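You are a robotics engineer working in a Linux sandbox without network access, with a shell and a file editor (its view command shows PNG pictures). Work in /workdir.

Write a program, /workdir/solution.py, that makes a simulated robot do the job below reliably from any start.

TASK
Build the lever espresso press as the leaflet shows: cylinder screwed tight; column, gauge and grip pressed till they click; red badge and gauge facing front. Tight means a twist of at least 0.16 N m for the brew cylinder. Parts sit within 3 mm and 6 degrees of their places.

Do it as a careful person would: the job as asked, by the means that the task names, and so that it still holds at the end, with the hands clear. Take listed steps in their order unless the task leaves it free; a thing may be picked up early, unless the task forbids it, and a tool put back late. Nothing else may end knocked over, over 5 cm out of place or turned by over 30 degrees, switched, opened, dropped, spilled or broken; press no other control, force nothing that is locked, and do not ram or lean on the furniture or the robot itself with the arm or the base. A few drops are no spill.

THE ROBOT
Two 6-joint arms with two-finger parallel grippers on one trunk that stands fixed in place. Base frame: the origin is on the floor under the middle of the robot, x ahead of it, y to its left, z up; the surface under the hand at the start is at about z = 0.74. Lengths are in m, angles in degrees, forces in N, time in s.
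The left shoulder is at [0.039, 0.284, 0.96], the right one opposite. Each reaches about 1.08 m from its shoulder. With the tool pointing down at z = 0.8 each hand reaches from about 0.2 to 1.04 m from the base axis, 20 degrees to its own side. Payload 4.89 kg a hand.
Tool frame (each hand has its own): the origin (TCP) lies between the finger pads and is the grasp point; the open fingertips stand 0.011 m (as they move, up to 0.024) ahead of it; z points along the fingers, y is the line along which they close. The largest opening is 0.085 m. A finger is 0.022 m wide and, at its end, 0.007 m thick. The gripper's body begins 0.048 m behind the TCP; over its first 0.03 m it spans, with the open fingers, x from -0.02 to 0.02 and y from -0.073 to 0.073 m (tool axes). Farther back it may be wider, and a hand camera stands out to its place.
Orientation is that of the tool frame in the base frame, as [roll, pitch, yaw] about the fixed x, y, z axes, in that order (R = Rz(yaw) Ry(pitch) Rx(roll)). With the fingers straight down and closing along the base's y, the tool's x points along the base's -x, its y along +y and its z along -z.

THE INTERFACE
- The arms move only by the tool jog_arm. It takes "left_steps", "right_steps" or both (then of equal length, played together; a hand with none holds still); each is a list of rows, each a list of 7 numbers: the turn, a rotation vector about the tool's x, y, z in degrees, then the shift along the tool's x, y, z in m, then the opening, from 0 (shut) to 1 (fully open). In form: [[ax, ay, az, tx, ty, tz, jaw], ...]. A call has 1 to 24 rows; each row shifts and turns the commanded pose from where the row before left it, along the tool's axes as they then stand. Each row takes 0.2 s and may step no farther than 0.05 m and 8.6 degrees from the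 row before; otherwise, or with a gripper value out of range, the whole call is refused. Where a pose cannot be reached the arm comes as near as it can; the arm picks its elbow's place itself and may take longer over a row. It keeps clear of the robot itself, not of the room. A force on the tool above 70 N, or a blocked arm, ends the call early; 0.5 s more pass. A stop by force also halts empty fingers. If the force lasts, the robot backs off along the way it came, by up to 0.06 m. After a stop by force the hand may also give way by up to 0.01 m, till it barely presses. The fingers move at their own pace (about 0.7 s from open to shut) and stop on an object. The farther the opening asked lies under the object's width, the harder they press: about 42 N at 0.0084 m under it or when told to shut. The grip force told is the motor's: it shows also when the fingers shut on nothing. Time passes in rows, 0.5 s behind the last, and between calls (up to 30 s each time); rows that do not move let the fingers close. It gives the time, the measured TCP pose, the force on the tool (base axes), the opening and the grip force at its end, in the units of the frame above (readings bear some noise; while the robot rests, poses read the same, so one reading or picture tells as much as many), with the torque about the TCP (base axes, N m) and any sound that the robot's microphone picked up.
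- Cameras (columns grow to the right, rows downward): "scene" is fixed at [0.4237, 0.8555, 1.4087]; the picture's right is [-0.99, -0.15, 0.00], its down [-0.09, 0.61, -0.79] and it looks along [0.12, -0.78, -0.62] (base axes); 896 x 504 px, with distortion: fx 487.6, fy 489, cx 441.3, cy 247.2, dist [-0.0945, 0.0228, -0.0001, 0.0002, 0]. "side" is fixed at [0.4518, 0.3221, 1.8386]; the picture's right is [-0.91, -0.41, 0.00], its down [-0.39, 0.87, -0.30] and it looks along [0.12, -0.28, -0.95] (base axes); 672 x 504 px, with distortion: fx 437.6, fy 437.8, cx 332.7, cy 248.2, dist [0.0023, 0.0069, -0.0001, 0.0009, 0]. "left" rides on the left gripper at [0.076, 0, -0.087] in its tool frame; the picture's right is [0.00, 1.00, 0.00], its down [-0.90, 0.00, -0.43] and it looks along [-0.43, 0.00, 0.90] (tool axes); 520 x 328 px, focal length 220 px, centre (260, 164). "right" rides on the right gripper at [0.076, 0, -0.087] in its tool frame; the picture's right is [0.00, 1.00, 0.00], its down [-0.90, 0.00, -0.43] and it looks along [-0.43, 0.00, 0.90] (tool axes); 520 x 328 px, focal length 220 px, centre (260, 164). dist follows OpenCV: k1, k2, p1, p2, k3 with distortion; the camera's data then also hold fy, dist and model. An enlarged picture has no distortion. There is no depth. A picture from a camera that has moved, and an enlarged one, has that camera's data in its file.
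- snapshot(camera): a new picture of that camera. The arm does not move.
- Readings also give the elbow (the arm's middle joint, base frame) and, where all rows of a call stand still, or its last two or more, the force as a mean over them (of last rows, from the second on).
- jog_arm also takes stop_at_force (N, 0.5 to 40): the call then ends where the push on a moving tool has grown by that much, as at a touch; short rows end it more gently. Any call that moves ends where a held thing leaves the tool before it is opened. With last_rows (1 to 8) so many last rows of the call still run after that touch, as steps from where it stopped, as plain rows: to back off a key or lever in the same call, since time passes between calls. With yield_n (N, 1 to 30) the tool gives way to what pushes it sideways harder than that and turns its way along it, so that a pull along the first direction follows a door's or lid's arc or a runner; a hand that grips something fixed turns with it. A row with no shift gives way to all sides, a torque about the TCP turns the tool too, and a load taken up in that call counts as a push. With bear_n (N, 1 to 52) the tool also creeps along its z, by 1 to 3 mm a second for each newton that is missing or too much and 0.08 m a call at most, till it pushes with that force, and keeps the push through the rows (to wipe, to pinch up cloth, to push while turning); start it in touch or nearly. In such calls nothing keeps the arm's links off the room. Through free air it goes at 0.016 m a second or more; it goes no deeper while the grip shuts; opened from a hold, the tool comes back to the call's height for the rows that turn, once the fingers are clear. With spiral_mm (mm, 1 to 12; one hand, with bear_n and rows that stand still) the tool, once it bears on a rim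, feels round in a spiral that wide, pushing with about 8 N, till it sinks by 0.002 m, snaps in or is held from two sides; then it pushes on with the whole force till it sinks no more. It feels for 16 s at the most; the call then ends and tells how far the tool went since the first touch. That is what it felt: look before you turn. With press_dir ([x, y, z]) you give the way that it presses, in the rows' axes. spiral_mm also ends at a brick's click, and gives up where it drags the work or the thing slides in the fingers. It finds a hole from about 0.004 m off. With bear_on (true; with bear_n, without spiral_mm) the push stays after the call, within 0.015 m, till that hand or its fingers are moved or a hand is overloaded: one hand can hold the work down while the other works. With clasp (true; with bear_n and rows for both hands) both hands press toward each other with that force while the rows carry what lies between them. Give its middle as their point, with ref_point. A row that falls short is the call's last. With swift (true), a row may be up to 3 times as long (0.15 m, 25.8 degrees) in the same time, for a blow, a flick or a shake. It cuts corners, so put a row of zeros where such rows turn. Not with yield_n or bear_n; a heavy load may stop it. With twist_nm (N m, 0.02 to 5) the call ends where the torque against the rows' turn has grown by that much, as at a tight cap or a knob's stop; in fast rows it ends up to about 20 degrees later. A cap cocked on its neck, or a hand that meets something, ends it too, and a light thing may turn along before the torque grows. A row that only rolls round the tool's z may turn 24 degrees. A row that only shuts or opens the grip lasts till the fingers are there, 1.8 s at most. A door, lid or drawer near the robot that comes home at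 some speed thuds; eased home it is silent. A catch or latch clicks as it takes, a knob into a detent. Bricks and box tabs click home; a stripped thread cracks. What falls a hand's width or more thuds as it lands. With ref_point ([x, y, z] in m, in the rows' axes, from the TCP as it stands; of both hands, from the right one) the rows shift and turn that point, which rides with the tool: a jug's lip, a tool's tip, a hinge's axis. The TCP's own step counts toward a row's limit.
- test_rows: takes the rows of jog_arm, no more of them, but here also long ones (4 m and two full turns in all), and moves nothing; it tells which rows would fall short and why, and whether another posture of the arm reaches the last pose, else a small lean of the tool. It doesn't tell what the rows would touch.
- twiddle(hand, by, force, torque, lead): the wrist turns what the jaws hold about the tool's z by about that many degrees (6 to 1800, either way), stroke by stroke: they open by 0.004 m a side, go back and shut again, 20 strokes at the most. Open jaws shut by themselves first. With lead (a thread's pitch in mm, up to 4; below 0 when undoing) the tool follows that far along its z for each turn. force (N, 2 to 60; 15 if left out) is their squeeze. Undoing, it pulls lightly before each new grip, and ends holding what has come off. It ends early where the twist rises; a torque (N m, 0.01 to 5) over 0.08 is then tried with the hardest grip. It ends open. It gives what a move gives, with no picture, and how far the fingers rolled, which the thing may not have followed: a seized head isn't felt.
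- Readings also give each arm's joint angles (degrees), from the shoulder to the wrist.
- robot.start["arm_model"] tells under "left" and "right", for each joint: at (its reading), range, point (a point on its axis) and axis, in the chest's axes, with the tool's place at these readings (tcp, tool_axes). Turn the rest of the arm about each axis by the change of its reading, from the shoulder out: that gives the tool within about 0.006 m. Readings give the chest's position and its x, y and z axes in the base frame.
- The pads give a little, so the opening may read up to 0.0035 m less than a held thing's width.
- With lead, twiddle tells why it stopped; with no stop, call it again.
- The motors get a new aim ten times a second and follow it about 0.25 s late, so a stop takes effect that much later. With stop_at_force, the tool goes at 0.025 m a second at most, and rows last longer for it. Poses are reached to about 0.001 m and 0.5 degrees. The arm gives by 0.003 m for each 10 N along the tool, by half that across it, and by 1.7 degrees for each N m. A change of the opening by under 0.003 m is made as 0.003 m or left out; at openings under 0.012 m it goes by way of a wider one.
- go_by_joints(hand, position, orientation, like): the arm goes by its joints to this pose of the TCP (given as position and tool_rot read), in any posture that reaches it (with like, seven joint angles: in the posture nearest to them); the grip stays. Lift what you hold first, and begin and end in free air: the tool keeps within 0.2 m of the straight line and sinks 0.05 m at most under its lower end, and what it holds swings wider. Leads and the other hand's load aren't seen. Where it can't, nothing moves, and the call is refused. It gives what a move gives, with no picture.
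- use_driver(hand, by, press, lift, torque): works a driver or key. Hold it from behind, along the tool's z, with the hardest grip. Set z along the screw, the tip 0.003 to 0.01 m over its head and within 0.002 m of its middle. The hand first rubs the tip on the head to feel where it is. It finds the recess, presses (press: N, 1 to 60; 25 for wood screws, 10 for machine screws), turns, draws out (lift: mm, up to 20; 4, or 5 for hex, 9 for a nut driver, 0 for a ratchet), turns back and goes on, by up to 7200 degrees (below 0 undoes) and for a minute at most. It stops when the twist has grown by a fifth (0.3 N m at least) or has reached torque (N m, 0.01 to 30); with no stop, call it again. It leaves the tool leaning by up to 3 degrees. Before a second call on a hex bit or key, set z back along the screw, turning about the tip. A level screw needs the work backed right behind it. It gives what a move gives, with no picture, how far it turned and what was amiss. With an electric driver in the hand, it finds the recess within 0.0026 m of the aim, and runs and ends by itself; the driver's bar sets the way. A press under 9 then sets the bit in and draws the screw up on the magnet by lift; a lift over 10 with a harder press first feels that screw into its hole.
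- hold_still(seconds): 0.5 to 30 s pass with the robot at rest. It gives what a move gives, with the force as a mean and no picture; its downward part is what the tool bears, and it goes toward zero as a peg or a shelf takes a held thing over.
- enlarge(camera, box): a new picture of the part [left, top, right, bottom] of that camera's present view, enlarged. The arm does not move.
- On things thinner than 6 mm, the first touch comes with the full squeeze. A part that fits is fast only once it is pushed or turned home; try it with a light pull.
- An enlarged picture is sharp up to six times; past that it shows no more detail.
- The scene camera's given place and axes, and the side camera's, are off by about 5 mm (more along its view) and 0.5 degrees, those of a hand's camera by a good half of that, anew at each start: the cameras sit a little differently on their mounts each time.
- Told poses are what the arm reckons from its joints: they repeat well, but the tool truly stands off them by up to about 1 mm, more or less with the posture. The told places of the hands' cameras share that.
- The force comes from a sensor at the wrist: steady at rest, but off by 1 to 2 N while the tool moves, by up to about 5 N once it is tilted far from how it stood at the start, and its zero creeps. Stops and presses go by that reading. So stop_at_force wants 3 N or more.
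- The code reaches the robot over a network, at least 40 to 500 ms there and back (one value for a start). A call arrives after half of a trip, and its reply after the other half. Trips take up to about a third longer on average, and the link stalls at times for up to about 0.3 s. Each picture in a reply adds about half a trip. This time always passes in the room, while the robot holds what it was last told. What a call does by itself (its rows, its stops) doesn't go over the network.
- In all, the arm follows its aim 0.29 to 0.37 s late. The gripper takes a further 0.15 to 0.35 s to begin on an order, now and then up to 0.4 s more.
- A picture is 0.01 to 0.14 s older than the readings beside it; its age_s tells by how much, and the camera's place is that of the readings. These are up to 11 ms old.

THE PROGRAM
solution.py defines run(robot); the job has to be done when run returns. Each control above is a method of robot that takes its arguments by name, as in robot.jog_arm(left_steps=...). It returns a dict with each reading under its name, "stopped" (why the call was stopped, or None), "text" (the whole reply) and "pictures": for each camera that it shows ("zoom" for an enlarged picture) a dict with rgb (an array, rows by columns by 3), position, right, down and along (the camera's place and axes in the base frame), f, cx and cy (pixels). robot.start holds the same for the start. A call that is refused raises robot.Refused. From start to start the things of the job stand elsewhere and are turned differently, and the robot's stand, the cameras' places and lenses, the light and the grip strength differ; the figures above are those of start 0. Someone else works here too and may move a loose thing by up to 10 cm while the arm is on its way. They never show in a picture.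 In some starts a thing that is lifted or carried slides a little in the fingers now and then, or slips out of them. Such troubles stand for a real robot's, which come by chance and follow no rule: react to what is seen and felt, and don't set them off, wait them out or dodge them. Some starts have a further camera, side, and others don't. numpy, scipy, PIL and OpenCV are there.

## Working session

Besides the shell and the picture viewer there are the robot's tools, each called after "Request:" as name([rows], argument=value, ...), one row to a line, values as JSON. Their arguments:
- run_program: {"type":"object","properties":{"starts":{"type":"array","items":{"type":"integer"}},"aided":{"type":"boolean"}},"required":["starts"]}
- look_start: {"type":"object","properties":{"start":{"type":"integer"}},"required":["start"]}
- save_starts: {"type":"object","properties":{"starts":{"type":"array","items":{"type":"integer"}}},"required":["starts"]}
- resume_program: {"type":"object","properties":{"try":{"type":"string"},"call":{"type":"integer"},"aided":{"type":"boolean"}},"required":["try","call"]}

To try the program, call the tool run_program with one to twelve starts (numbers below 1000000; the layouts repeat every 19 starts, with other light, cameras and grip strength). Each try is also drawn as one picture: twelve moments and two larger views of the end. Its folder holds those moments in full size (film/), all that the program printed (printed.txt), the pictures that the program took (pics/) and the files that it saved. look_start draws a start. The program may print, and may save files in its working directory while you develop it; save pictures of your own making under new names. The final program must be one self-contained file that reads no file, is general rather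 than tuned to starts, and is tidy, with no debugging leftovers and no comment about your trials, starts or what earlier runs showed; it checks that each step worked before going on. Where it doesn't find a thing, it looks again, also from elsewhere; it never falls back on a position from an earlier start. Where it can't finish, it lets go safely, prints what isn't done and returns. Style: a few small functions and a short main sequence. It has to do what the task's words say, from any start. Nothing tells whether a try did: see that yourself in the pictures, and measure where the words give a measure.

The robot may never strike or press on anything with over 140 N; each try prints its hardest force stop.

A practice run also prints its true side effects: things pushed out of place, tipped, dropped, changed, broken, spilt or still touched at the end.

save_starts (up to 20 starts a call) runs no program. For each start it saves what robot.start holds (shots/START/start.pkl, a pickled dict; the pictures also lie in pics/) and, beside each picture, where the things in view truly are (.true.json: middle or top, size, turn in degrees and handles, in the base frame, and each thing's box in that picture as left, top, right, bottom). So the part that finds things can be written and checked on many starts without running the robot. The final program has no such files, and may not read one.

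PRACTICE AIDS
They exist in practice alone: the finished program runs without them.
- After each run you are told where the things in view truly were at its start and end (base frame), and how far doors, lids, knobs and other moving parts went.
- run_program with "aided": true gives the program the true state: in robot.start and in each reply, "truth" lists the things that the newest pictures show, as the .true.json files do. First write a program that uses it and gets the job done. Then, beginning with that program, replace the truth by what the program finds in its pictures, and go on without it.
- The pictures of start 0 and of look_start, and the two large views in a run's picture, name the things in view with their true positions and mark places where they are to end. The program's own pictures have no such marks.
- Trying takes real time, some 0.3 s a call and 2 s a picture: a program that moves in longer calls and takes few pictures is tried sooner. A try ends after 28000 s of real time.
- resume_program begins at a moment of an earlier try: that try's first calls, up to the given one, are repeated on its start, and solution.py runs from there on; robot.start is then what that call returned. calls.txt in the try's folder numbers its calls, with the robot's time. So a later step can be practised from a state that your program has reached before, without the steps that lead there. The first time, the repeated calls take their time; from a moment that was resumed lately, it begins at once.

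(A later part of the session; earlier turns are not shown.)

```bash
cd /workdir && ls && ls dev src runs | head -120 && wc -l src/*
```

```text
allscene.png
bak
cu0.png
cu1.png
cu2.png
cu3.png
dev
leafrow0.png
leafrow1.png
leafrow2.png
ov0.png
ov16.png
ov8.png
p0.txt
p1.txt
pics
q0.txt
q1.txt
runs
shots
solution.py
src
start0
t.jpg
t.png
t0.pkl
t0.txt
t1.pkl
t1.txt
tmp.png
tmp2.png
truth_tab.py
truth_tab.txt
dev:
ba.py
ba0.pkl
ba0.py
ba1.pkl
ba1.py
base0.py
bot1.py
cand.py
col.py
dbg.py
det.py
drops.py
e1.py
e2.py
e3.py
e4.py
e5.py
fake.py
final.sh
g_act_old.py
geo.py
gt.pkl
gt.py
kin.py
lib.py
lowway.py
m1.py
mk.sh
mkset.py
mont.py
pert.py
plan.py
pmodels.py
raw.py
rect.py
refit.py
seats.py
set.pkl
stress.py
sub.py
t.py
tr.sh
why.py
x1.py

runs:
002_start0
003_start0
004_start0
005_start3
006_start4
007_start3
008_start9
009_start0
009_start7
010_start1
010_start10
010_start2
010_start3
010_start4
010_start5
010_start6
010_start8
010_start9
011_start1
012_start1
013_start1
014_start1
015_start1
016_start1
017_start1
018_start1
019_start1
020_start1
021_start11
021_start12
021_start13
021_start14
021_start15
021_start16
021_start17
021_start18
022_start19
022_start21
022_start22
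022_start23
022_start24
022_start25
022_start26
022_start27
022_start28
022_start29
023_start0
023_start2
024_start3
024_start4
024_start5
024_start6
025_start5
025_start6
026_start7
027_start13
027_start6
027_start8
027_start9
028_start9

src:
a_geo.py
b_parts.py
c_arm.py
d_vision.py
e_search.py
f_plan.py
g_look.py
h_act.py
i_main.py
  179 src/a_geo.py
   87 src/b_parts.py
  229 src/c_arm.py
  188 src/d_vision.py
  355 src/e_search.py
  311 src/f_plan.py
  130 src/g_look.py
  322 src/h_act.py
   68 src/i_main.py
 1869 total
```

```bash
cd /workdir && cat src/a_geo.py src/b_parts.py
```

```text
from collections import namedtuple
from contextlib import suppress
from functools import cached_property, lru_cache
from itertools import product, takewhile

import cv2
import numpy as np
from scipy.ndimage import grey_dilation
from scipy.spatial import KDTree
from scipy.spatial.transform import Rotation

MM = 0.001
X, Y, Z = np.eye(3)
inv, norm = np.linalg.inv, np.linalg.norm


class Trouble(Exception):
    """A step did not work out."""


class NotFound(Trouble):
    """A part did not show, in spite of a search of the whole table."""


def cheapest(options, surcharge):
    """The (cost, option) that is least once each option's surcharge is added; the option is None if none will do."""
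    best = np.inf, None
    for cost, option in sorted(options, key=lambda o: o[0]):
        if cost >= best[0]:
            break
        best = min(best, (cost + surcharge(option), option), key=lambda o: o[0])
    return best


# ---------------------------------------------------------------- geometry

def unit(v):
    v = np.asarray(v, float)
    return v / (norm(v, axis=-1, keepdims=True) + 1e-12)


def pose(at=(0, 0, 0), rot=np.eye(3)):
    T = np.eye(4)
    T[:3, :3], T[:3, 3] = rot, at
    return T


def shift(x=0.0, y=0.0, z=0.0):
    """A shift given in mm."""
    return pose(np.array([x, y, z]) * MM)


def turn(axis, degrees):
    return pose(rot=Rotation.from_rotvec(unit(axis) * degrees, degrees=True).as_matrix())


def twist(v, centre=np.zeros(3)):
    """A turn by the rotation vector v[:3] about centre, then a shift by v[3:]."""
    return pose(centre + v[3:], Rotation.from_rotvec(v[:3]).as_matrix()) @ pose(-centre)


def frame(at, y, z):
    """The pose with this z axis whose y axis is nearest to y."""
    x = unit(np.cross(y, z))
    return pose(at, np.column_stack([x, np.cross(unit(z), x), unit(z)]))


def apply(T, points):
    return np.asarray(points) @ T[:3, :3].T + T[:3, 3]


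def angle(a, b):
    return np.degrees(np.arccos(np.clip(unit(a) @ unit(b), -1, 1)))


def gap(A, B):
    """Distance (m) and angle (degrees) between two poses."""
    return norm((A - B)[:3, 3]), np.degrees(np.arccos(np.clip(((A * B)[:3, :3].sum() - 1) / 2, -1, 1)))


def loft(colour, rings, at=(0, 0, 0), axis=Z, corner=0):
    """A solid through round (radius, z) or square (half x, half y, z) rings in mm: up outside, down inside."""
    rings, place = np.array(rings) * MM, shift(*at) @ pose(rot=np.roll(np.eye(3), np.argmax(axis) + 1, 0))
    is_round, half = rings.shape[1] == 2, rings[:, None, :-1]
    if is_round:
        a = np.linspace(0, 2 * np.pi, 40, endpoint=False)
        section = half * np.column_stack([np.cos(a), np.sin(a)])
    else:
        arc = (0, 30, 60, 90) if corner else (0,)
        a = np.radians(np.add.outer((0, 90, 180, 270), arc)).ravel()
        signs = np.repeat([(1, 1), (-1, 1), (-1, -1), (1, -1)], len(arc), 0)
        radius = np.maximum(corner * MM + half - half.max(0), 0)
        section = (half - radius) * signs + radius * np.column_stack([np.cos(a), np.sin(a)])
    grid = np.dstack([section, np.broadcast_to(rings[:, -1:], section.shape[:2])])
    blocks = []
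    for low, high in zip(rings, rings[1:]):
        a, b = np.maximum(low, high)[[0, -2]]
        if high[-1] > low[-1]:
            centre = place @ pose(Z * (low[-1] + high[-1]) / 2)
            blocks.append((centre, (a, b, (high[-1] - low[-1]) / 2, a * is_round)))
    return colour, apply(place, grid), blocks


def box(colour, a, b, z0, z1, at=(0, 0, 0)):
    return loft(colour, [(0, 0, z0), (a, b, z0), (a, b, z1), (0, 0, z1)], at)


def slab(colour, a, b, height, r, *inside):
    """A box with rounded edges; with rings for its inside, a tray."""
    arc = [(r - r * np.cos(t), r - r * np.sin(t)) for t in np.radians((90, 60, 30, 0))]
    rings = [(a - d, b - d, h) for d, h in arc] + [(a - d, b - d, height - h) for d, h in arc[::-1]]
    return loft(colour, [(0, 0, 0), *rings, *(inside or [(0, 0, height)])], corner=r)


def rod(colour, profile, at=(0, 0, 0), axis=Z):
    return loft(colour, [(0, profile[0][1]), *profile, (0, profile[-1][1])], at, axis)


class Shape:
    """Solids as triangles (to hide things), edge and skin samples (to be seen) and blocks (to keep clear of)."""

    def __init__(self, *solids, spacing=2.03 * MM):
        tris, colours, edges = [], [], []
        for colour, v, _ in solids:
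            nxt, up = np.roll(v, -1, 1), np.roll(v, -1, 0)
            far = np.roll(up, -1, 1)
            n = unit(np.round(np.cross(far - v, up - nxt) / MM ** 2, 7))
            tris += [np.stack(c, 2).reshape(-1, 3, 3) for c in ((v, nxt, far), (v, far, up))]
            colours += [colour] * 2 * len(tris[-1])
            edges += [np.stack(e, 2).reshape(-1, 4, 3) for e in
                      ((v, nxt, n, np.roll(n, 1, 0)), (v, up, n, np.roll(n, 1, 1)))]
        self.sample_faces(np.concatenate(tris), np.array(colours), 3 * spacing)
        self.sample_edges(*np.concatenate(edges).transpose(1, 0, 2), spacing)
        self.frames, self.sizes = map(np.array, zip(*(block for solid in solids for block in solid[2])))
        self.middle = (self.points.min(0) + self.points.max(0)) / 2
        self.radius = norm(self.points - self.middle, axis=1).max()
        self.hull = np.vstack([self.skin, self.points[::3]])

    def sample_faces(self, tris, colours, spacing):
        normals = np.cross(tris[:, 1] - tris[:, 0], tris[:, 2] - tris[:, 0])
        area, random = norm(normals, axis=1) / 2, np.random.default_rng(0)
        k = random.choice(len(tris), max(300, int(area.sum() / spacing ** 2)), p=area / area.sum())
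        self.skin = np.einsum('ij,ijk->ik', random.dirichlet((1, 1, 1), len(k)), tris[k])
        self.tris, self.normals, self.colours = tris[area > 1e-10], unit(normals[k]), colours[k]

    def sample_edges(self, a, b, n1, n2, spacing):
        length, bend = norm(b - a, axis=1), (n1 * n2).sum(1)
        count = np.ceil(length / spacing - 1e-6).astype(int) * (n1.any(1) & n2.any(1) & (bend < 0.99999))
        k = np.repeat(np.arange(len(a)), count)
        along = (np.arange(len(k)) - np.repeat(np.cumsum(count) - count, count) + 0.5) / count[k]
        self.points, self.tangents = a[k] + (b - a)[k] * along[:, None], unit(b - a)[k]
        self.n1, self.n2, self.sharp, self.weights = n1[k], n2[k], bend[k] < 0.8, length[k] / count[k] / spacing

    def edges(self, T, tris):
        """The edge samples that show with the shape at T, among these triangles, in the camera's frame."""
        ray = self.points - inv(T)[:3, 3]
        k = np.flatnonzero(self.sharp | ((ray * self.n1).sum(1) * (ray * self.n2).sum(1) < 0))
        return k[in_sight(apply(T, self.points[k]), tris)]


def in_sight(points, tris):
    """Which points are hidden by none of the triangles, seen from the origin."""
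    a, b, c = tris.transpose(1, 0, 2)
    det = (a * np.cross(b, c)).sum(1)
    rays, corners = (p[..., :2] / np.maximum(p[..., 2:], MM) for p in (points, tris))
    near = (det < -1e-14) & (corners.max(1) > rays.min(0)).all(1) & (corners.min(1) < rays.max(0)).all(1)
    a, b, c, ends = a[near], b[near], c[near], (points - 0.3 * MM * unit(points)).astype(np.float32)
    u, v, w = (ends @ (np.cross(p, q).T / det[near]).astype(np.float32) for p, q in ((b, c), (c, a), (a, b)))
    return ~((u >= 0) & (v >= 0) & (w >= 0) & (u + v + w > 1)).any(1)


def distances(points, frames, sizes):
    """Distance of each point from each block (half x, half y, half z, corner radius); below 0 inside."""
    p = np.abs(frames[:, :3, :3].transpose(0, 2, 1) @ (points.T - frames[:, :3, 3:])) - sizes[:, :3, None]
    rounding = sizes[:, 3:]

    def corner(a, b):
        return np.sqrt(np.maximum(a, 0) ** 2 + np.maximum(b, 0) ** 2) + np.minimum(np.maximum(a, b), 0)
    return corner(corner(p[:, 0] + rounding, p[:, 1] + rounding) - rounding, p[:, 2])


# ---------------------------------------------------------------- the things (mm; x right, y back, z up as built)

TABLE, BOARD = 0.74, 0.749
SHAPES = {
    'foot': Shape(slab('green', 60, 92.5, 18, 4),
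                  loft('green', [(23.2, 21.2, 18), (23.2, 21.2, 50), (15.3, 13.3, 50), (15.3, 13.3, 18)], (0, 57.5, 0)),
                  loft('green', [(31.4, 43.5, 18), (31.4, 43.5, 22.7), (28.9, 40.9, 22.7), (28.9, 40.9, 18)], (0, -17.5, 0))),
    'pan': Shape(slab('black', 28, 40, 16, 1, (25.6, 37.7, 16), (25.6, 37.7, 2.2), (0, 0, 2.2))),
    'grate': Shape(*[box('steel', 27.8, 2.35, 5.1, 9, (0, 9.375 * i, 0)) for i in range(-4, 5)],
                   *[box('steel', 1.4, 35.5, 0, 5.1, (x, 0, 0)) for x in (-22.7, 22.7)]),
    'beaker': Shape(rod('yellow', [(18.1, 0), (20.7, 3.7), (26, 15.4), (26, 50.3), (23, 50.3), (23, 15.4), (17, 3.8)])),
    'column': Shape(box('steel', 14.9, 12.8, 0, 186), box('black', 19.8, 17.8, 86, 93.8),
                    *[box('steel', 4.3, 12.8, 186, 210, (x, 0, 0)) for x in (-10.6, 10.6)],
                    box('steel', 6.3, 1.4, 186, 210, (0, 11.4, 0)), box('red', 9, 0.3, 48, 76, (0, -13, 0)),
                    *[rod('black', [(3.3, x - 4.3), (3.3, x + 4.3)], (0, 0, 198), X) for x in (-10.6, 10.6)]),
    'arm': Shape(loft('green', [(21.1, 19.2, 0), (21.1, 19.2, 34), (15.3, 13.3, 34), (15.3, 13.3, 0)], (0, 75, 0)),
                 loft('green', [(32.5, 0), (32.5, 20), (29.7, 20), (29.7, 13.2), (21.4, 13.2), (21.4, 0)]),
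                 box('green', 11.8, 13, 0, 13.9, (0, 43, 0)), box('green', 17, 7.8, 0, 10.7, (47.7, 0, 0)),
                 loft('brass', [(8, 10.7), (8, 20), (4.2, 20), (3.3, 10.7)], (56, 0, 0))),
    'basket': Shape(rod('steel', [(20.6, 0), (20.6, 22), (24.7, 22), (24.7, 31), (18, 31), (18, 4)])),
    'plate': Shape(rod('brass', [(16.7, 0), (16.7, 5), (23.6, 5), (23.6, 9)])),
    'cylinder': Shape(loft('copper', [(28.7, 0), (28.7, 17), (25.6, 17), (25.6, 55), (24.6, 56), (20.6, 56),
                                      (19.6, 55), (19.6, 0)])),
    'sleeve': Shape(loft('black', [(29.5, 0), (29.5, 30), (26.1, 30), (26.1, 0)])),
    'piston': Shape(rod('black', [(19.1, 0), (19.1, 13), (7.4, 13), (7.4, 64), (6.5, 65)]),
                    *[loft('red', [(19.15, z), (19.15, z + 2.2)]) for z in (3.2, 7.4)]),
    'gauge': Shape(rod('steel', [(2.9, 0), (2.9, 8), (7, 8), (7, 20)]),
                   rod('steel', [(19.1, -9), (20.1, -8), (20.1, 8), (19.1, 9)], (0, 0, 38), Y)),
    'lever': Shape(box('steel', 5.8, 9.6, 0, 119.5), rod('steel', [(4.85, 119.5), (4.85, 157), (4, 158)]),
                   rod('black', [(3.3, -5.8), (3.3, 5.8)], (0, 0, 9.5), X)),
    'pin': Shape(rod('brass', [(8.9, 0), (8.9, 15.5)]), rod('steel', [(3, 15.5), (3, 42.6), (2.2, 43.4)])),
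    'grip': Shape(rod('brown', [(5.4, 39), (5.8, 0), (12.9, 0), (12.9, 75), (10.3, 79.4)])),
    'frame board': Shape(box('board', 130, 140, 0, 9),
                         loft('board', [(21, 19, 9), (21, 19, 34), (15.5, 13.5, 34), (15.5, 13.5, 9)], (-80, 75, 0)),
                         spacing=4 * MM),
    'lever board': Shape(box('board', 130, 140, 0, 9),
                         loft('board', [(9.5, 9), (9.5, 19), (3.3, 19), (3.3, 9)], (88.5, -2, 0)),
                         *[box('board', length, 1.3, 9, 12, (x, 110.5 + side * y, 0))
                           for x, y, length in ((72, 10.7, 9), (-63, 13.8, 36)) for side in (-1, 1)], spacing=4 * MM),
}
# What is only kept clear of: the table with the walls and shelf round it, and the leaning sheet.
BULK = {
    'table': Shape(box('wall', 50, 900, -700, 900, (650, 0, 0)), box('wall', 900, 50, -700, 900, (0, 450, 0)),
                   box('wall', 900, 150, 660, 900, (0, 260, 0)), box('wall', 900, 400, -30, 0), spacing=0.1),
    'leaflet': Shape(*[box('paper', 220, 104 - 0.28 * z, z, z + 25, (0, 98 + 0.28 * z, 0)) for z in range(0, 275, 25)],
                     spacing=0.1),
}
BOARDS = ('frame board', 'lever board')  # from left to right
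ROUND = ('beaker', 'basket', 'plate', 'cylinder', 'sleeve', 'piston', 'pin', 'grip')
TWOFOLD = ('pan', 'grate', 'lever')
# Which of its axes may point up while a thing lies loose, in the order in which the things are sought.
RESTS = {'foot': [Z], 'arm': [Z, Y / 6 - Z, X, -X - Y / 2], 'beaker': [Z, Y, -Z], 'cylinder': [Z, Y - Z / 12, -Z],
         'column': [Y, -Y, X, -X], 'grate': [Z, -Z], 'pan': [Z, -Z, X], 'grip': [Y, Z, -Z], 'lever': [Y, X],
         'basket': [Z, Y + Z / 6, -Z], 'sleeve': [Z, Y], 'plate': [Z, -Z], 'piston': [Z, Y - Z / 5],
         'gauge': [Y, -Y, X + Z / 2, -Z], 'pin': [Y, Z]}
# The dial and the badge: what tells the front of these two parts from their back.
FACES = {'gauge': np.array([(x, -9.1, 38 + z) for x, z in np.mgrid[-17:17:0.7, -17:17:0.7].reshape(2, -1).T
                            if np.hypot(x, z) < 17]),
         'column': np.mgrid[-6:6:0.5, -13.4:-13, 52:72:0.5].reshape(3, -1).T}
LETTERING = np.linspace((-22, -77, 18), (22, -77, 18), 12) * MM  # on the foot
# Mean and spread of log(red / green), log(blue / green) and log brightness, against the table's.
COLOURS = {'wood': (0.09, -0.04, 0.1, 0.04, 0.05, 0.25), 'board': (-0.17, 0.23, 0.15, 0.03, 0.04, 0.25),
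           'steel': (-0.09, 0.18, 0.45, 0.05, 0.06, 0.45), 'black': (-0.08, 0.18, -0.75, 0.07, 0.07, 0.3),
           'green': (-0.5, -0.02, -0.1, 0.16, 0.1, 0.4), 'yellow': (0.07, -0.9, 0.05, 0.1, 0.45, 0.4),
           'brass': (0.1, -0.65, 0.15, 0.13, 0.2, 0.5), 'brown': (0.23, -0.05, -0.35, 0.08, 0.1, 0.3),
           'copper': (0.4, -0.2, -0.25, 0.15, 0.15, 0.5), 'red': (0.8, -0.1, -0.6, 0.33, 0.25, 0.55),
           'floor': (0.02, 0.02, -0.45, 0.03, 0.04, 0.4)}


def fingertip(width):
    """How far (mm) the fingertips stand ahead of the tool's origin at this opening (mm)."""
    return np.sqrt(57.15 ** 2 - (width / 2 - 5) ** 2) - 32


@lru_cache(None)
def gripper(width):
    tip, w = fingertip(width), width / 2
    fingers = [solid for s in (-1, 1) for solid in (
        box('black', 11, 3.5, tip - 37.5, tip, (0, s * (w + 3.5), 0)),
        box('black', 8, 3, tip - 40, tip - 7, (0, s * (w + 10), 0)),
        box('black', 15, 16, -50, tip - 39, (0, s * (w + 17), 0)),
        box('black', 15, 15, -60, tip - 52, (0, s * (43 + width / 5), 0)))]
    return Shape(*fingers, box('black', 21, 65 + width / 7, -100, -49), rod('black', [(42, -200), (42, -100)]),
                 box('black', 14, 17, -124, -82, (-43, 0, 0)), box('black', 32, 18, -122, -80, (69, 0, 0)),
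                 spacing=3.1 * MM)
```

```bash
cd /workdir && cat src/c_arm.py src/d_vision.py
```

```text
# ---------------------------------------------------------------- the arms

DOWN = np.diag([-1.0, 1.0, -1.0, 1.0])
CAMERA = frame((0.076, 0, -0.087), (-0.9033, 0, -0.429), (-0.429, 0, 0.9033))
JOINT_RANGE = np.array([(-90, 105), (12, 156), (-60, 265), (22, 158), (-171, 171)])
LINK_RADII = (0.065, 0.065, 0.055, 0.055, 0.05)
CARRY = 0.025  # m a row, with a load
TRUNK = Shape(box('black', 110, 520, 0, 830, (50, 0, 0)), spacing=0.1)


def solve_arm(side, tool):
    """Wrist angles (heading, pitch, roll, spin), the corners of the arm, and whether the pose is in reach."""
    base, z = np.array([0.06, 0.42 * side, 0.96]), tool[:3, 2]
    wrist = tool[:3, 3] - 0.242 * z
    d = wrist - base
    heading = np.arctan2(d[1], d[0]) + side * np.arcsin(min(0.134 / np.hypot(d[0], d[1]), 1))
    ahead = np.array([np.cos(heading), np.sin(heading), 0])
    left = np.array([-ahead[1], ahead[0], 0])
    link = unit(np.cross(z, left))
    r, h = (d - 0.1 * link) @ ahead, (d - 0.1 * link) @ Z
    bend = np.arccos(np.clip((r * r + h * h - 0.425 ** 2 - 0.392 ** 2) / (2 * 0.425 * 0.392), -1, 1))
    lift = np.arctan2(r, h) - np.arctan2(0.392 * np.sin(bend), 0.425 + 0.392 * np.cos(bend))
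    pitch, roll = np.arctan2(-link[2], link @ ahead), np.arcsin(np.clip(z @ left, -1, 1))
    spin = np.arctan2(np.cross(link, tool[:3, 0]) @ z, -link @ tool[:3, 0])
    q = np.degrees([lift, bend, lift + bend - pitch, np.pi / 2 - roll, spin])
    elbow = base + 0.425 * (np.sin(lift) * ahead + np.cos(lift) * Z)
    inward, knee = -side * left, wrist - 0.1 * link
    corners = [base + 0.138 * inward, elbow + 0.138 * inward, elbow + 0.007 * inward, knee - 0.127 * inward, knee, wrist]
    ok = r > 0.1 and ((q > JOINT_RANGE[:, 0]) & (q < JOINT_RANGE[:, 1])).all()
    return np.array([heading, pitch, roll, spin]), np.array(corners), ok


def line(side, A, B, step=0.04, degrees=7.0):
    """Poses from A to B: straight for the tool's origin, even for the wrist's joints."""
    a, b = solve_arm(side, A)[0], solve_arm(side, B)[0]
    heading, pitch, roll, spin = np.degrees(np.abs(b - a))
    n = int(max(1, np.ceil(gap(A, B)[0] / step), np.ceil((heading + spin + np.hypot(pitch, roll)) / degrees)))
    wrists = [a + (b - a) * t for t in np.arange(1, n + 1) / n]
    return [pose((A + (B - A) * k / n)[:3, 3], Rotation.from_euler('ZYX', w[:3]).as_matrix())
            @ turn(Z, np.degrees(w[3])) @ DOWN for k, w in enumerate(wrists, 1)]


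def arm_blocks(side, tool, jaw):
    corners, hand = solve_arm(side, tool)[1], gripper(round(jaw))
    frames = [frame((a + b) / 2, (1, 2, 9), b - a) for a, b in zip(corners, corners[1:])]
    sizes = [(r, r, norm(b - a) / 2 + r, r) for a, b, r in zip(corners, corners[1:], LINK_RADII)]
    return np.concatenate([frames, tool @ hand.frames]), np.concatenate([sizes, hand.sizes])


def blocks_of(where):
    """The blocks of the things at these poses; the table brings the room's walls and the robot's trunk."""
    things = [((SHAPES | BULK)[name], T) for name, T in where.items()] + [(TRUNK, np.eye(4))]
    return np.concatenate([T @ s.frames for s, T in things]), np.concatenate([s.sizes for s, _ in things])


def join(*blocks):
    return tuple(map(np.concatenate, zip(*blocks)))


def least_distance(points, blocks):
    rough = distances(points[::12], *blocks).min(1)
    near = rough < rough.min() + 0.025
    return distances(points, blocks[0][near], blocks[1][near]).min()


def clearance(side, tool, jaw, blocks, load=()):
    """Room (m) between the blocks and an arm with its load (points in the tool's frame); -1 out of reach."""
    _, corners, ok = solve_arm(side, tool)
    if not ok:
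        return -1.0
    links = np.vstack([np.linspace(a, b, 6) for a, b in zip(corners[1:], corners[2:])])
    room = (distances(links, *blocks) - np.repeat(LINK_RADII[1:], 6)).min() - 0.015
    points = np.vstack([gripper(round(jaw)).hull, *load])
    return room if room < 0 else min(room, least_distance(apply(tool, points), blocks))


class Scene(dict):
    """The poses of all things by name; the parts that are built in; whether the next one has clicked or come tight."""

    def __init__(self):
        super().__init__()
        self.built, self.fast = [], False


class Hand:
    """One arm with its gripper and camera. Both hands share one scene, `where`."""

    def __init__(self, robot, name, where):
        self.robot, self.name, self.where, self.side = robot, name, where, 1 if name == 'left' else -1
        self.homes = [pose((0.38, y, z)) @ DOWN for y, z in ((0.42 if name == 'left' else -0.35, 1.08), (0.3 * self.side, 1.27))]
        self.other, self.jaw = None, 85
        self.mount, self.table_colour = np.eye(4), None  # how its camera truly sits, and how that shows the table
        self.held, self.grasp, self.girth = None, None, None  # a part, its pose in the tool's frame, its width (mm)
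        self.read(robot.start)

    def read(self, reply):
        rot = Rotation.from_euler('xyz', reply[self.name + '_tool_rot'], degrees=True).as_matrix()
        self.tool, self.width = pose(reply[self.name + '_position'], rot), reply[self.name + '_grip_width'] / MM
        self.force, self.moment = np.array(reply[self.name + '_force']), np.array(reply[self.name + '_moment'])
        self.where.fast |= any(sound in reply.get('text', '').partition('heard:')[2] for sound in ('snap', 'click'))
        if name := self.held:
            self.where[name] = self.tool @ self.grasp
            if self.width < self.girth - 4:
                LOG(f'LOST at {self.where[name][:3, 3]} width {self.width:.1f}', text=reply)  #D
                self.held, self.where[name] = None, landing(self.where, name)
                raise Trouble(f'the {name} slipped out of the fingers')

    def rows(self, path, still=0):
        steps = [inv(a) @ b for a, b in zip([self.tool, *path], path)] + [np.eye(4)] * still
        return [[*Rotation.from_matrix(s[:3, :3]).as_rotvec(degrees=True).tolist(), *s[:3, 3].tolist(), self.jaw / 85]
                for s in steps]

    def jog(self, path, still=0, **how):
        """Runs through these poses, then stands for `still` rows. Returns the last reply."""
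        rows = self.rows(path, still)
        for k in range(0, len(rows), 24):
            reply = self.robot.jog_arm(**{self.name + '_steps': rows[k:k + 24]}, **how)
            self.read(reply)
            if reply['stopped']:
                break
        return reply

    def slide(self, goal, step=0.04, **how):
        return self.jog(line(self.side, self.tool, goal, step), **how)

    def set_jaw(self, width):
        self.jaw = float(np.clip(width, 0, 85))
        self.jog([], still=1)

    def obstacles(self, but=None):
        things = {name: T for name, T in self.where.items() if name not in (self.held, but)}
        return join(blocks_of(things), arm_blocks(self.other.side, self.other.tool, self.other.width))

    def room_test(self, *ends):
        """A test of whether a pose leaves a margin round the arm and its load; less is asked near a move's ends."""
        blocks, load = self.obstacles(), [apply(self.grasp, SHAPES[self.held].hull)] if self.held else []
        rooms = [(T, max(clearance(self.side, T, self.width, blocks, load), -0.02)) for T in ends]
        return lambda T, margin: (clearance(self.side, T, self.width, blocks, load)
                                  > min(margin, *(room - 0.002 + 0.3 * gap(T, end)[0] for end, room in rooms)))

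    def route(self, goal):
        """Corners of a free way to the goal: straight or as low as may be over things, else after steps aside."""
        roomy = self.room_test(self.tool, goal)

        def free(way, margin):
            return all(roomy(T, margin) for leg in zip(way, way[1:]) for T in line(self.side, *leg, 0.025, 9))
        random, ways = np.random.default_rng(0), ([[self.tool]], [[goal]])
        for trial in range(80):
            margin, (*out, A), (*back, B) = 0.02 if trial < 12 else 0.007, ways[0][-1], ways[1][-1]
            for height in min(A[2, 3], B[2, 3]) + np.array([0, 0.04, 0.08, 0.13, 0.2, 0.27, 0.34]):
                way = [A, *(pose(Z * max(height - T[2, 3], 0)) @ T for T in (A, B)), B]
                if free(way, margin):
                    return out + way + back[::-1]
            known = ways[trial % 2]
            for _ in range(10):
                way = known[random.integers(len(known))]
                upright = pose(way[-1][:3, 3] + random.normal((0, 0, 0.08), 0.08)) @ turn(Z, random.normal(0, 60)) @ DOWN
                steps = [way[-1] @ shift(z=-60)] if trial < 2 else line(self.side, way[-1], upright)
                if free([way[-1], step := steps[random.integers(len(steps))]], margin):
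                    known.append([*way, step])
                    break
        return None

    def go(self, goal, still=0):
        way = self.route(goal)
        if not way:
            raise Trouble(f'no free way for the {self.name} hand')
        corners = [A for A, B in zip(way, way[1:]) if not np.allclose(A, B) and not np.allclose(A, self.tool)]
        for corner in corners + [goal]:
            if (reply := self.slide(corner, CARRY if self.held else 0.04, still=still * (corner is goal)))['stopped']:
                LOG(f'STOPPED {self.tool[:3, 3]} {self.force} width {self.width:.1f}', text=reply)  #D
                raise Trouble(f'the {self.name} hand was stopped on its way')

    def park(self, *tools):
        """Goes to rest: higher up where the other hand would be near, as it stands or at these poses."""
        home = max(self.homes, key=lambda home: min(0.06, *(
            clearance(-self.side, T, 85, arm_blocks(self.side, home, 85)) for T in (self.other.tool, *tools))))
        if gap(self.tool, home)[0] > 0.01:
            self.go(home)

    def settle(self, goal, within=0.3 * MM):
        """Takes out what a move to the goal has left over."""
        for _ in range(4):
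            if gap(self.tool, goal)[0] > within or gap(self.tool, goal)[1] > 0.3:
                self.slide(goal, still=2)


def relief(tris, centre, cell, half):
    """A height map of these triangles, `half` cells to each side of centre."""
    heights = np.full((2 * half + 1, 2 * half + 1), -9.0)
    for tri in tris[np.argsort(tris[..., 2].max(1))]:
        cv2.fillConvexPoly(heights, np.rint((tri - centre)[:, 1::-1] / cell).astype(int) + half, tri[:, 2].max())
    return heights


def cheapest_track(costs, leftover):
    """The cells from the middle of a grid to where the costs on the way, and what is left over there, are least."""
    steps, middle = np.array([*product((-1, 0, 1), repeat=2)]), len(costs) // 2
    total, costs = np.full(costs.shape, np.inf), np.pad(costs[1:-1, 1:-1], 1, constant_values=1)
    total[middle, middle] = 0
    for _ in costs:
        ways = np.array([np.roll(total, step, (0, 1)) + costs * (norm(step) or 1) for step in steps])
        total = np.minimum(total, ways.min(0))
    track, came = [np.array(np.unravel_index((total + leftover).argmin(), total.shape))], steps[ways.argmin(0)]
    while (track[-1] != middle).any():
        track.append(track[-1] - came[tuple(track[-1])])
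    return np.array(track[::-1])


def low_way(hand, goal, cell=5 * MM, half=110):
    """Poses that lift the load and carry it towards the goal: low, round other things and off the table's edge."""
    where, start, centre = hand.where, hand.tool, hand.tool[:3, 3]
    things = {name: apply(T, (SHAPES | BULK)[name].tris) for name, T in where.items()}
    own = np.vstack([things.pop(hand.held), apply(start, gripper(round(hand.width)).tris)])
    under, ground = relief(-own, -centre, cell, 40), relief(np.vstack(list(things.values())), centre, cell, half)
    humps = grey_dilation(cv2.dilate(ground, np.ones((5, 5))), footprint=under > -9, structure=under).clip(0, 1)
    places = centre + np.moveaxis(np.mgrid[-half:half + 1, -half:half + 1, :1], 0, -1)[:, :, 0] * cell
    brink = (where['table'][0, 3] - 0.25 - places[..., 0]).clip(0)
    left = norm((places - goal[:3, 3])[..., :2], axis=2) * (0.04 + 1.5 * max(goal[2, 3] - centre[2], 0))
    costs = (0.015 + humps + cv2.GaussianBlur(humps, (0, 0), 3) + 2 * brink) * cell
    track = cheapest_track(costs, left + 0.3 * cv2.dilate(humps, np.ones((13, 13))) + 0.5 * brink)
    rises, way = np.maximum(humps[tuple(track.T)] + 0.015, 0.03), [start]
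    for k in range(0, len(track) + 3, 4):
        T = pose(np.append((track[min(k, len(track) - 1)] - half) * cell, rises[max(k - 4, 0):k + 5].max())) @ start
        way += line(hand.side, way[-1], T, 0.03 if k else 0.0101)
    roomy = hand.room_test(start)
    return [start, *takewhile(lambda T: roomy(T, 4 * MM if norm((T - start)[:2, 3]) > cell else -2 * MM), way[1:])]


# ---------------------------------------------------------------- fitting shapes to pictures

class View:
    """A hand camera's picture, with the grippers as they stood."""

    def __init__(self, picture, hand):
        self.hand, self.rgb, self.f = hand, picture['rgb'], picture['f']
        self.centre = np.array([picture['cx'], picture['cy']]) - 0.5
        self.told = frame(picture['position'], picture['down'], picture['along'])
        self.image = cv2.GaussianBlur(np.sqrt(self.rgb.astype(np.float32) + 4), (0, 0), 0.8)
        self.grain = 0.4 + 2.5 * np.median(norm(self.image[:, 2:] - self.image[:, :-2], axis=2))
        self.grippers = [(gripper(round(min(h.width, 85))), h.tool) for h in (hand, hand.other)]

    @cached_property
    def tints(self):
        """Per pixel: log(red / green), log(blue / green) and log brightness, against the table's."""
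        log = np.log(cv2.blur(self.rgb, (3, 3)) + 4.0) - self.hand.table_colour
        return np.dstack([log[..., 0] - log[..., 1], log[..., 2] - log[..., 1], log.mean(2)]).astype(np.float32)

    def unblocked(self, where):
        """1 for the pixels that lie well off these things, the grippers and the picture's border, else 0."""
        mask = np.ones(self.rgb.shape[:2], np.uint8)
        for corners in self.pixels(self.triangles(where, ())).clip(-5000, 5000).astype(np.int32):
            cv2.fillConvexPoly(mask, corners, 0)
        return cv2.erode(mask, np.ones((13, 13)), borderValue=0)

    @property
    def camera(self):
        return self.told @ self.hand.mount

    def pixels(self, points):
        return points[..., :2] / np.maximum(points[..., 2:], 1e-3) * self.f + self.centre

    def inside(self, uv, margin=3):
        return ((uv > margin) & (uv < np.array(self.rgb.shape[1::-1]) - 1 - margin)).all(-1)

    def triangles(self, where, but=BULK):
        """All that may hide something, in the camera's frame."""
        things = [((SHAPES | BULK)[name], T) for name, T in where.items() if name not in but] + self.grippers
        tris = np.concatenate([apply(inv(self.camera) @ T, shape.tris) for shape, T in things])
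        return tris[tris[..., 2].min(1) > 0.02]


SLIDES = np.array([s for s in product(np.linspace(-1, 1, 15), repeat=2) if norm(s) < 1.01])
UPS = (X, X + Y, X - Y, Y, -Y)  # ways in which the bottom of a picture may point
LOOSE, FLAT = (10, 10, 10, 10, 10, 10), (0.03, 0.03, 10, 10, 10, 0.1)


def edge_profiles(view, uv, along, span):
    """Offsets s (px) across the edges at uv and, for each edge and offset, how steeply the picture changes there."""
    s = np.arange(-np.ceil(span) - 2, np.ceil(span) + 2.1, 0.5)
    across = uv[:, None] + s[:, None] * (along[:, ::-1] * (1, -1))[:, None]
    profile = sum(cv2.remap(view.image, (across + t * along[:, None]).astype(np.float32), None, cv2.INTER_LINEAR,
                            borderMode=cv2.BORDER_REPLICATE) for t in (-3, -1, 1, 3)) / 4
    return s[:-4] + 1, norm(profile[:, 4:] - profile[:, :-4], axis=2) / view.grain


def match_edges(view, points, tangents, weights, reach):
    """Pairs edge points (camera frame) with edges in the picture: their planes of sight, strength and weight."""
    uv = view.pixels(points)
    along = view.pixels(points + tangents * MM) - uv
    weights = weights * view.inside(uv) * (norm(along, axis=1) > 0.3 * MM * view.f / points[:, 2])
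    span = max(reach * view.f / max(np.median(points[:, 2]), 0.05), 2.5)
    normal, rows = unit(along[:, ::-1] * (1, -1)), np.arange(len(uv))
    s, slope = edge_profiles(view, uv, unit(along), span)
    s, low, mid, high = s[1:-1], slope[:, :-2], slope[:, 1:-1], slope[:, 2:]
    peaks = np.where((mid >= low) & (mid > high), mid ** 2 / (mid ** 2 + 1), 0).astype(np.float32)
    # The slide of the whole outline that meets the most edges tells each point where to look.
    blurred = cv2.GaussianBlur(cv2.dilate(peaks, np.ones((1, int(span / 4) * 2 + 1))), (0, 1), 1 + span / 5)
    offsets = SLIDES * span @ normal.T
    support = blurred[rows, np.rint((offsets - s[0]) * 2).astype(int).clip(0, len(s) - 1)] @ weights
    expected = offsets[(support * (1 - 0.15 * (SLIDES ** 2).sum(1))).argmax()]
    best = rows, (peaks * np.exp(-6 * ((s - expected[:, None]) / span) ** 2)).argmax(1)
    offset = s[best[1]] + 0.25 * ((low - high) / np.minimum(low - 2 * mid + high, -1e-6))[best].clip(-2, 2)
    found = (uv + offset[:, None] * normal - view.centre) / view.f
    strength = peaks[best] / (1 + (3 * (offset - expected) / span) ** 2) ** 2
    return unit(np.column_stack([normal, -(normal * found).sum(1)])), peaks[best], weights, strength


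def visible_edges(view, where, names):
    """Points, tangents and weights (base frame) of the edges of these things that the view should show."""
    tris, rows = view.triangles(where), []
    for name in names:
        shape, T = SHAPES[name], where[name]
        k = shape.edges(inv(view.camera) @ T, tris)
        rows.append(np.column_stack([apply(T, shape.points[k]), shape.tangents[k] @ T[:3, :3].T, shape.weights[k]]))
    return np.vstack(rows)


def fit(views, where, groups, reaches, doubt=LOOSE, slack=(0.05, 0.2), calibrate=False):
    """Moves each group of things, as one body, till its edges lie on those in the views.

    reaches (mm): how far edges are sought, round by round. doubt (degrees about, mm along the base's axes) and
    slack (degrees, mm): how far a group and a camera may be off. Returns the share and the amount of edge found.
    """
    hands = list({view.hand: None for view in views})
    mounts = [hand.mount for hand in hands]
    centres = [apply(where[group[0]], SHAPES[group[0]].middle) for group in groups]
    spread = np.vstack([np.broadcast_to(doubt, (len(groups), 6)), *[np.repeat(slack, 3)] * len(hands)])
    spread = (spread * np.repeat([np.pi / 180, MM], 3)).ravel()
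    total = np.zeros(len(spread))
    for reach in np.array(reaches) * MM:
        seen = [[visible_edges(view, where, group) for group in groups] for view in views]
        moves = [np.eye(4) for _ in groups]
        for _ in range(3):
            H, b, score = np.diag(spread ** -2.0), total / spread ** 2, np.zeros((len(groups), 2))
            for (v, view), g in product(enumerate(views), range(len(groups))):
                edges, C = seen[v][g], view.camera
                if len(edges):
                    points = apply(moves[g], edges[:, :3])
                    local = apply(inv(C), points)
                    planes, strength, weight, trust = match_edges(view, local, edges[:, 3:6] @ (inv(C) @ moves[g])[:3, :3].T, edges[:, 6], reach)
                    miss, normals = (planes * local).sum(1), planes @ C[:3, :3].T
                    J = np.hstack([np.cross(points - centres[g], normals), normals, np.cross(planes, local), -planes])
                    k = np.r_[6 * g + np.arange(6), 6 * (len(groups) + hands.index(view.hand)) + np.arange(6)]
                    blur = np.maximum(0.4 * MM, np.abs(local[:, 2]) / view.f)
                    w = weight * trust / (2 * blur) ** 2
                    H[np.ix_(k, k)] += J.T @ (J * w[:, None])
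                    b[k] += J.T @ (w * miss)
                    score[g] += (weight * strength) @ (np.abs(miss) < blur), weight.sum()
            step = -np.linalg.solve(H, b)
            total += step
            moves = [twist(x, centre) @ move for x, centre, move in zip(step.reshape(-1, 6), centres, moves)]
            for hand, x in zip(hands, step.reshape(-1, 6)[len(groups):]):
                hand.mount = hand.mount @ twist(x)
        for group, move in zip(groups, moves):
            where.update({name: move @ where[name] for name in group})
    if not calibrate:
        for hand, mount in zip(hands, mounts):
            hand.mount = mount
    return score[:, 0] / (score[:, 1] + 10), score[:, 0] / len(views)


def shoot(hand, centre, radius):
    """An enlarged picture of the ball round centre."""
    x, y, z = apply(inv(hand.tool @ CAMERA), centre)
    half = np.clip(radius * 220 / max(z, 0.01), 27.4, 163) * np.array([520 / 328, 1])
    middle = np.clip(np.array([x, y]) * 220 / max(z, 0.01) + (260, 164), half, (520, 328) - half)
    reply = hand.robot.enlarge(camera=hand.name, box=[*(middle - half).tolist(), *(middle + half).tolist()])
    return View(reply['pictures']['zoom'], hand)


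def aim(eye, centre, up=X):
    """The tool's pose that puts its camera at eye, looking at centre."""
    return frame(eye, up, centre - eye) @ inv(CAMERA)


def stand(hand, centre, radius, distance, slants, ups=UPS, used=(), reserved=(), name=None):
    """Brings a camera to see the ball round centre, and in it as much as may be of the named part.

    It looks from a side unlike those used, and keeps clear of the reserved blocks.
    """
    blocks, others = join(hand.obstacles(), *reserved), hand.obstacles(but=name)
    skin = apply(hand.where[name], SHAPES[name].skin[:24]) if name else None
    options = []
    for ray in (turn(Z, a)[:3, :3] @ turn(Y, s)[:3, 2] for a, s in product(range(0, 360, 30), slants)):
        if distances(centre + np.linspace(radius + 0.02, 0.8 * distance, 12)[:, None] * ray, *blocks).min() < 0.005:
            continue
        base = 0.004 * (sum(max(38 - angle(ray, other), 0) ** 2 for other in used) + max(20 - angle(ray, Z), 0) ** 2)
        if name == 'gauge':
            base += 2 * (abs(ray @ hand.where[name][:3, 1]) < 0.5)
        if name:
            sights = np.linspace(skin, centre + ray * distance, 30)[1:-6]
            base += 3 * (distances(sights.reshape(-1, 3), *others).min(0) < -MM).reshape(len(sights), -1).any(0).mean()
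        for scale, up in product((1, 0.8, 1.25), ups):
            T = aim(centre + ray * distance * scale, centre, up)
            way, degrees = gap(hand.tool, T)
            options.append((base + way + 0.004 * (degrees + angle(T[:3, 2], -Z)) + 2 * abs(scale - 1), T))

    def hindrance(T):
        return 0 if clearance(hand.side, T, 85, blocks) > 0.02 and hand.route(T) else np.inf
    best = cheapest(options, hindrance)[1]
    if best is not None:
        hand.go(best, still=2)
        if hand.jaw < 85 and hand.jaw < 1000 * radius:
            hand.set_jaw(85)
    return best is not None


def look(hand, centre, radius, count, distance, slants=(25, 38, 12), ups=UPS, name=None):
    """Views of the ball round centre from `count` different sides, as far as the hand gets there."""
    views = []
    while len(views) < count and stand(hand, centre, radius, distance, slants, ups,
                                       [view.told[:3, 3] - centre for view in views], name=name):
        views.append(shoot(hand, centre, radius))
    return views
```

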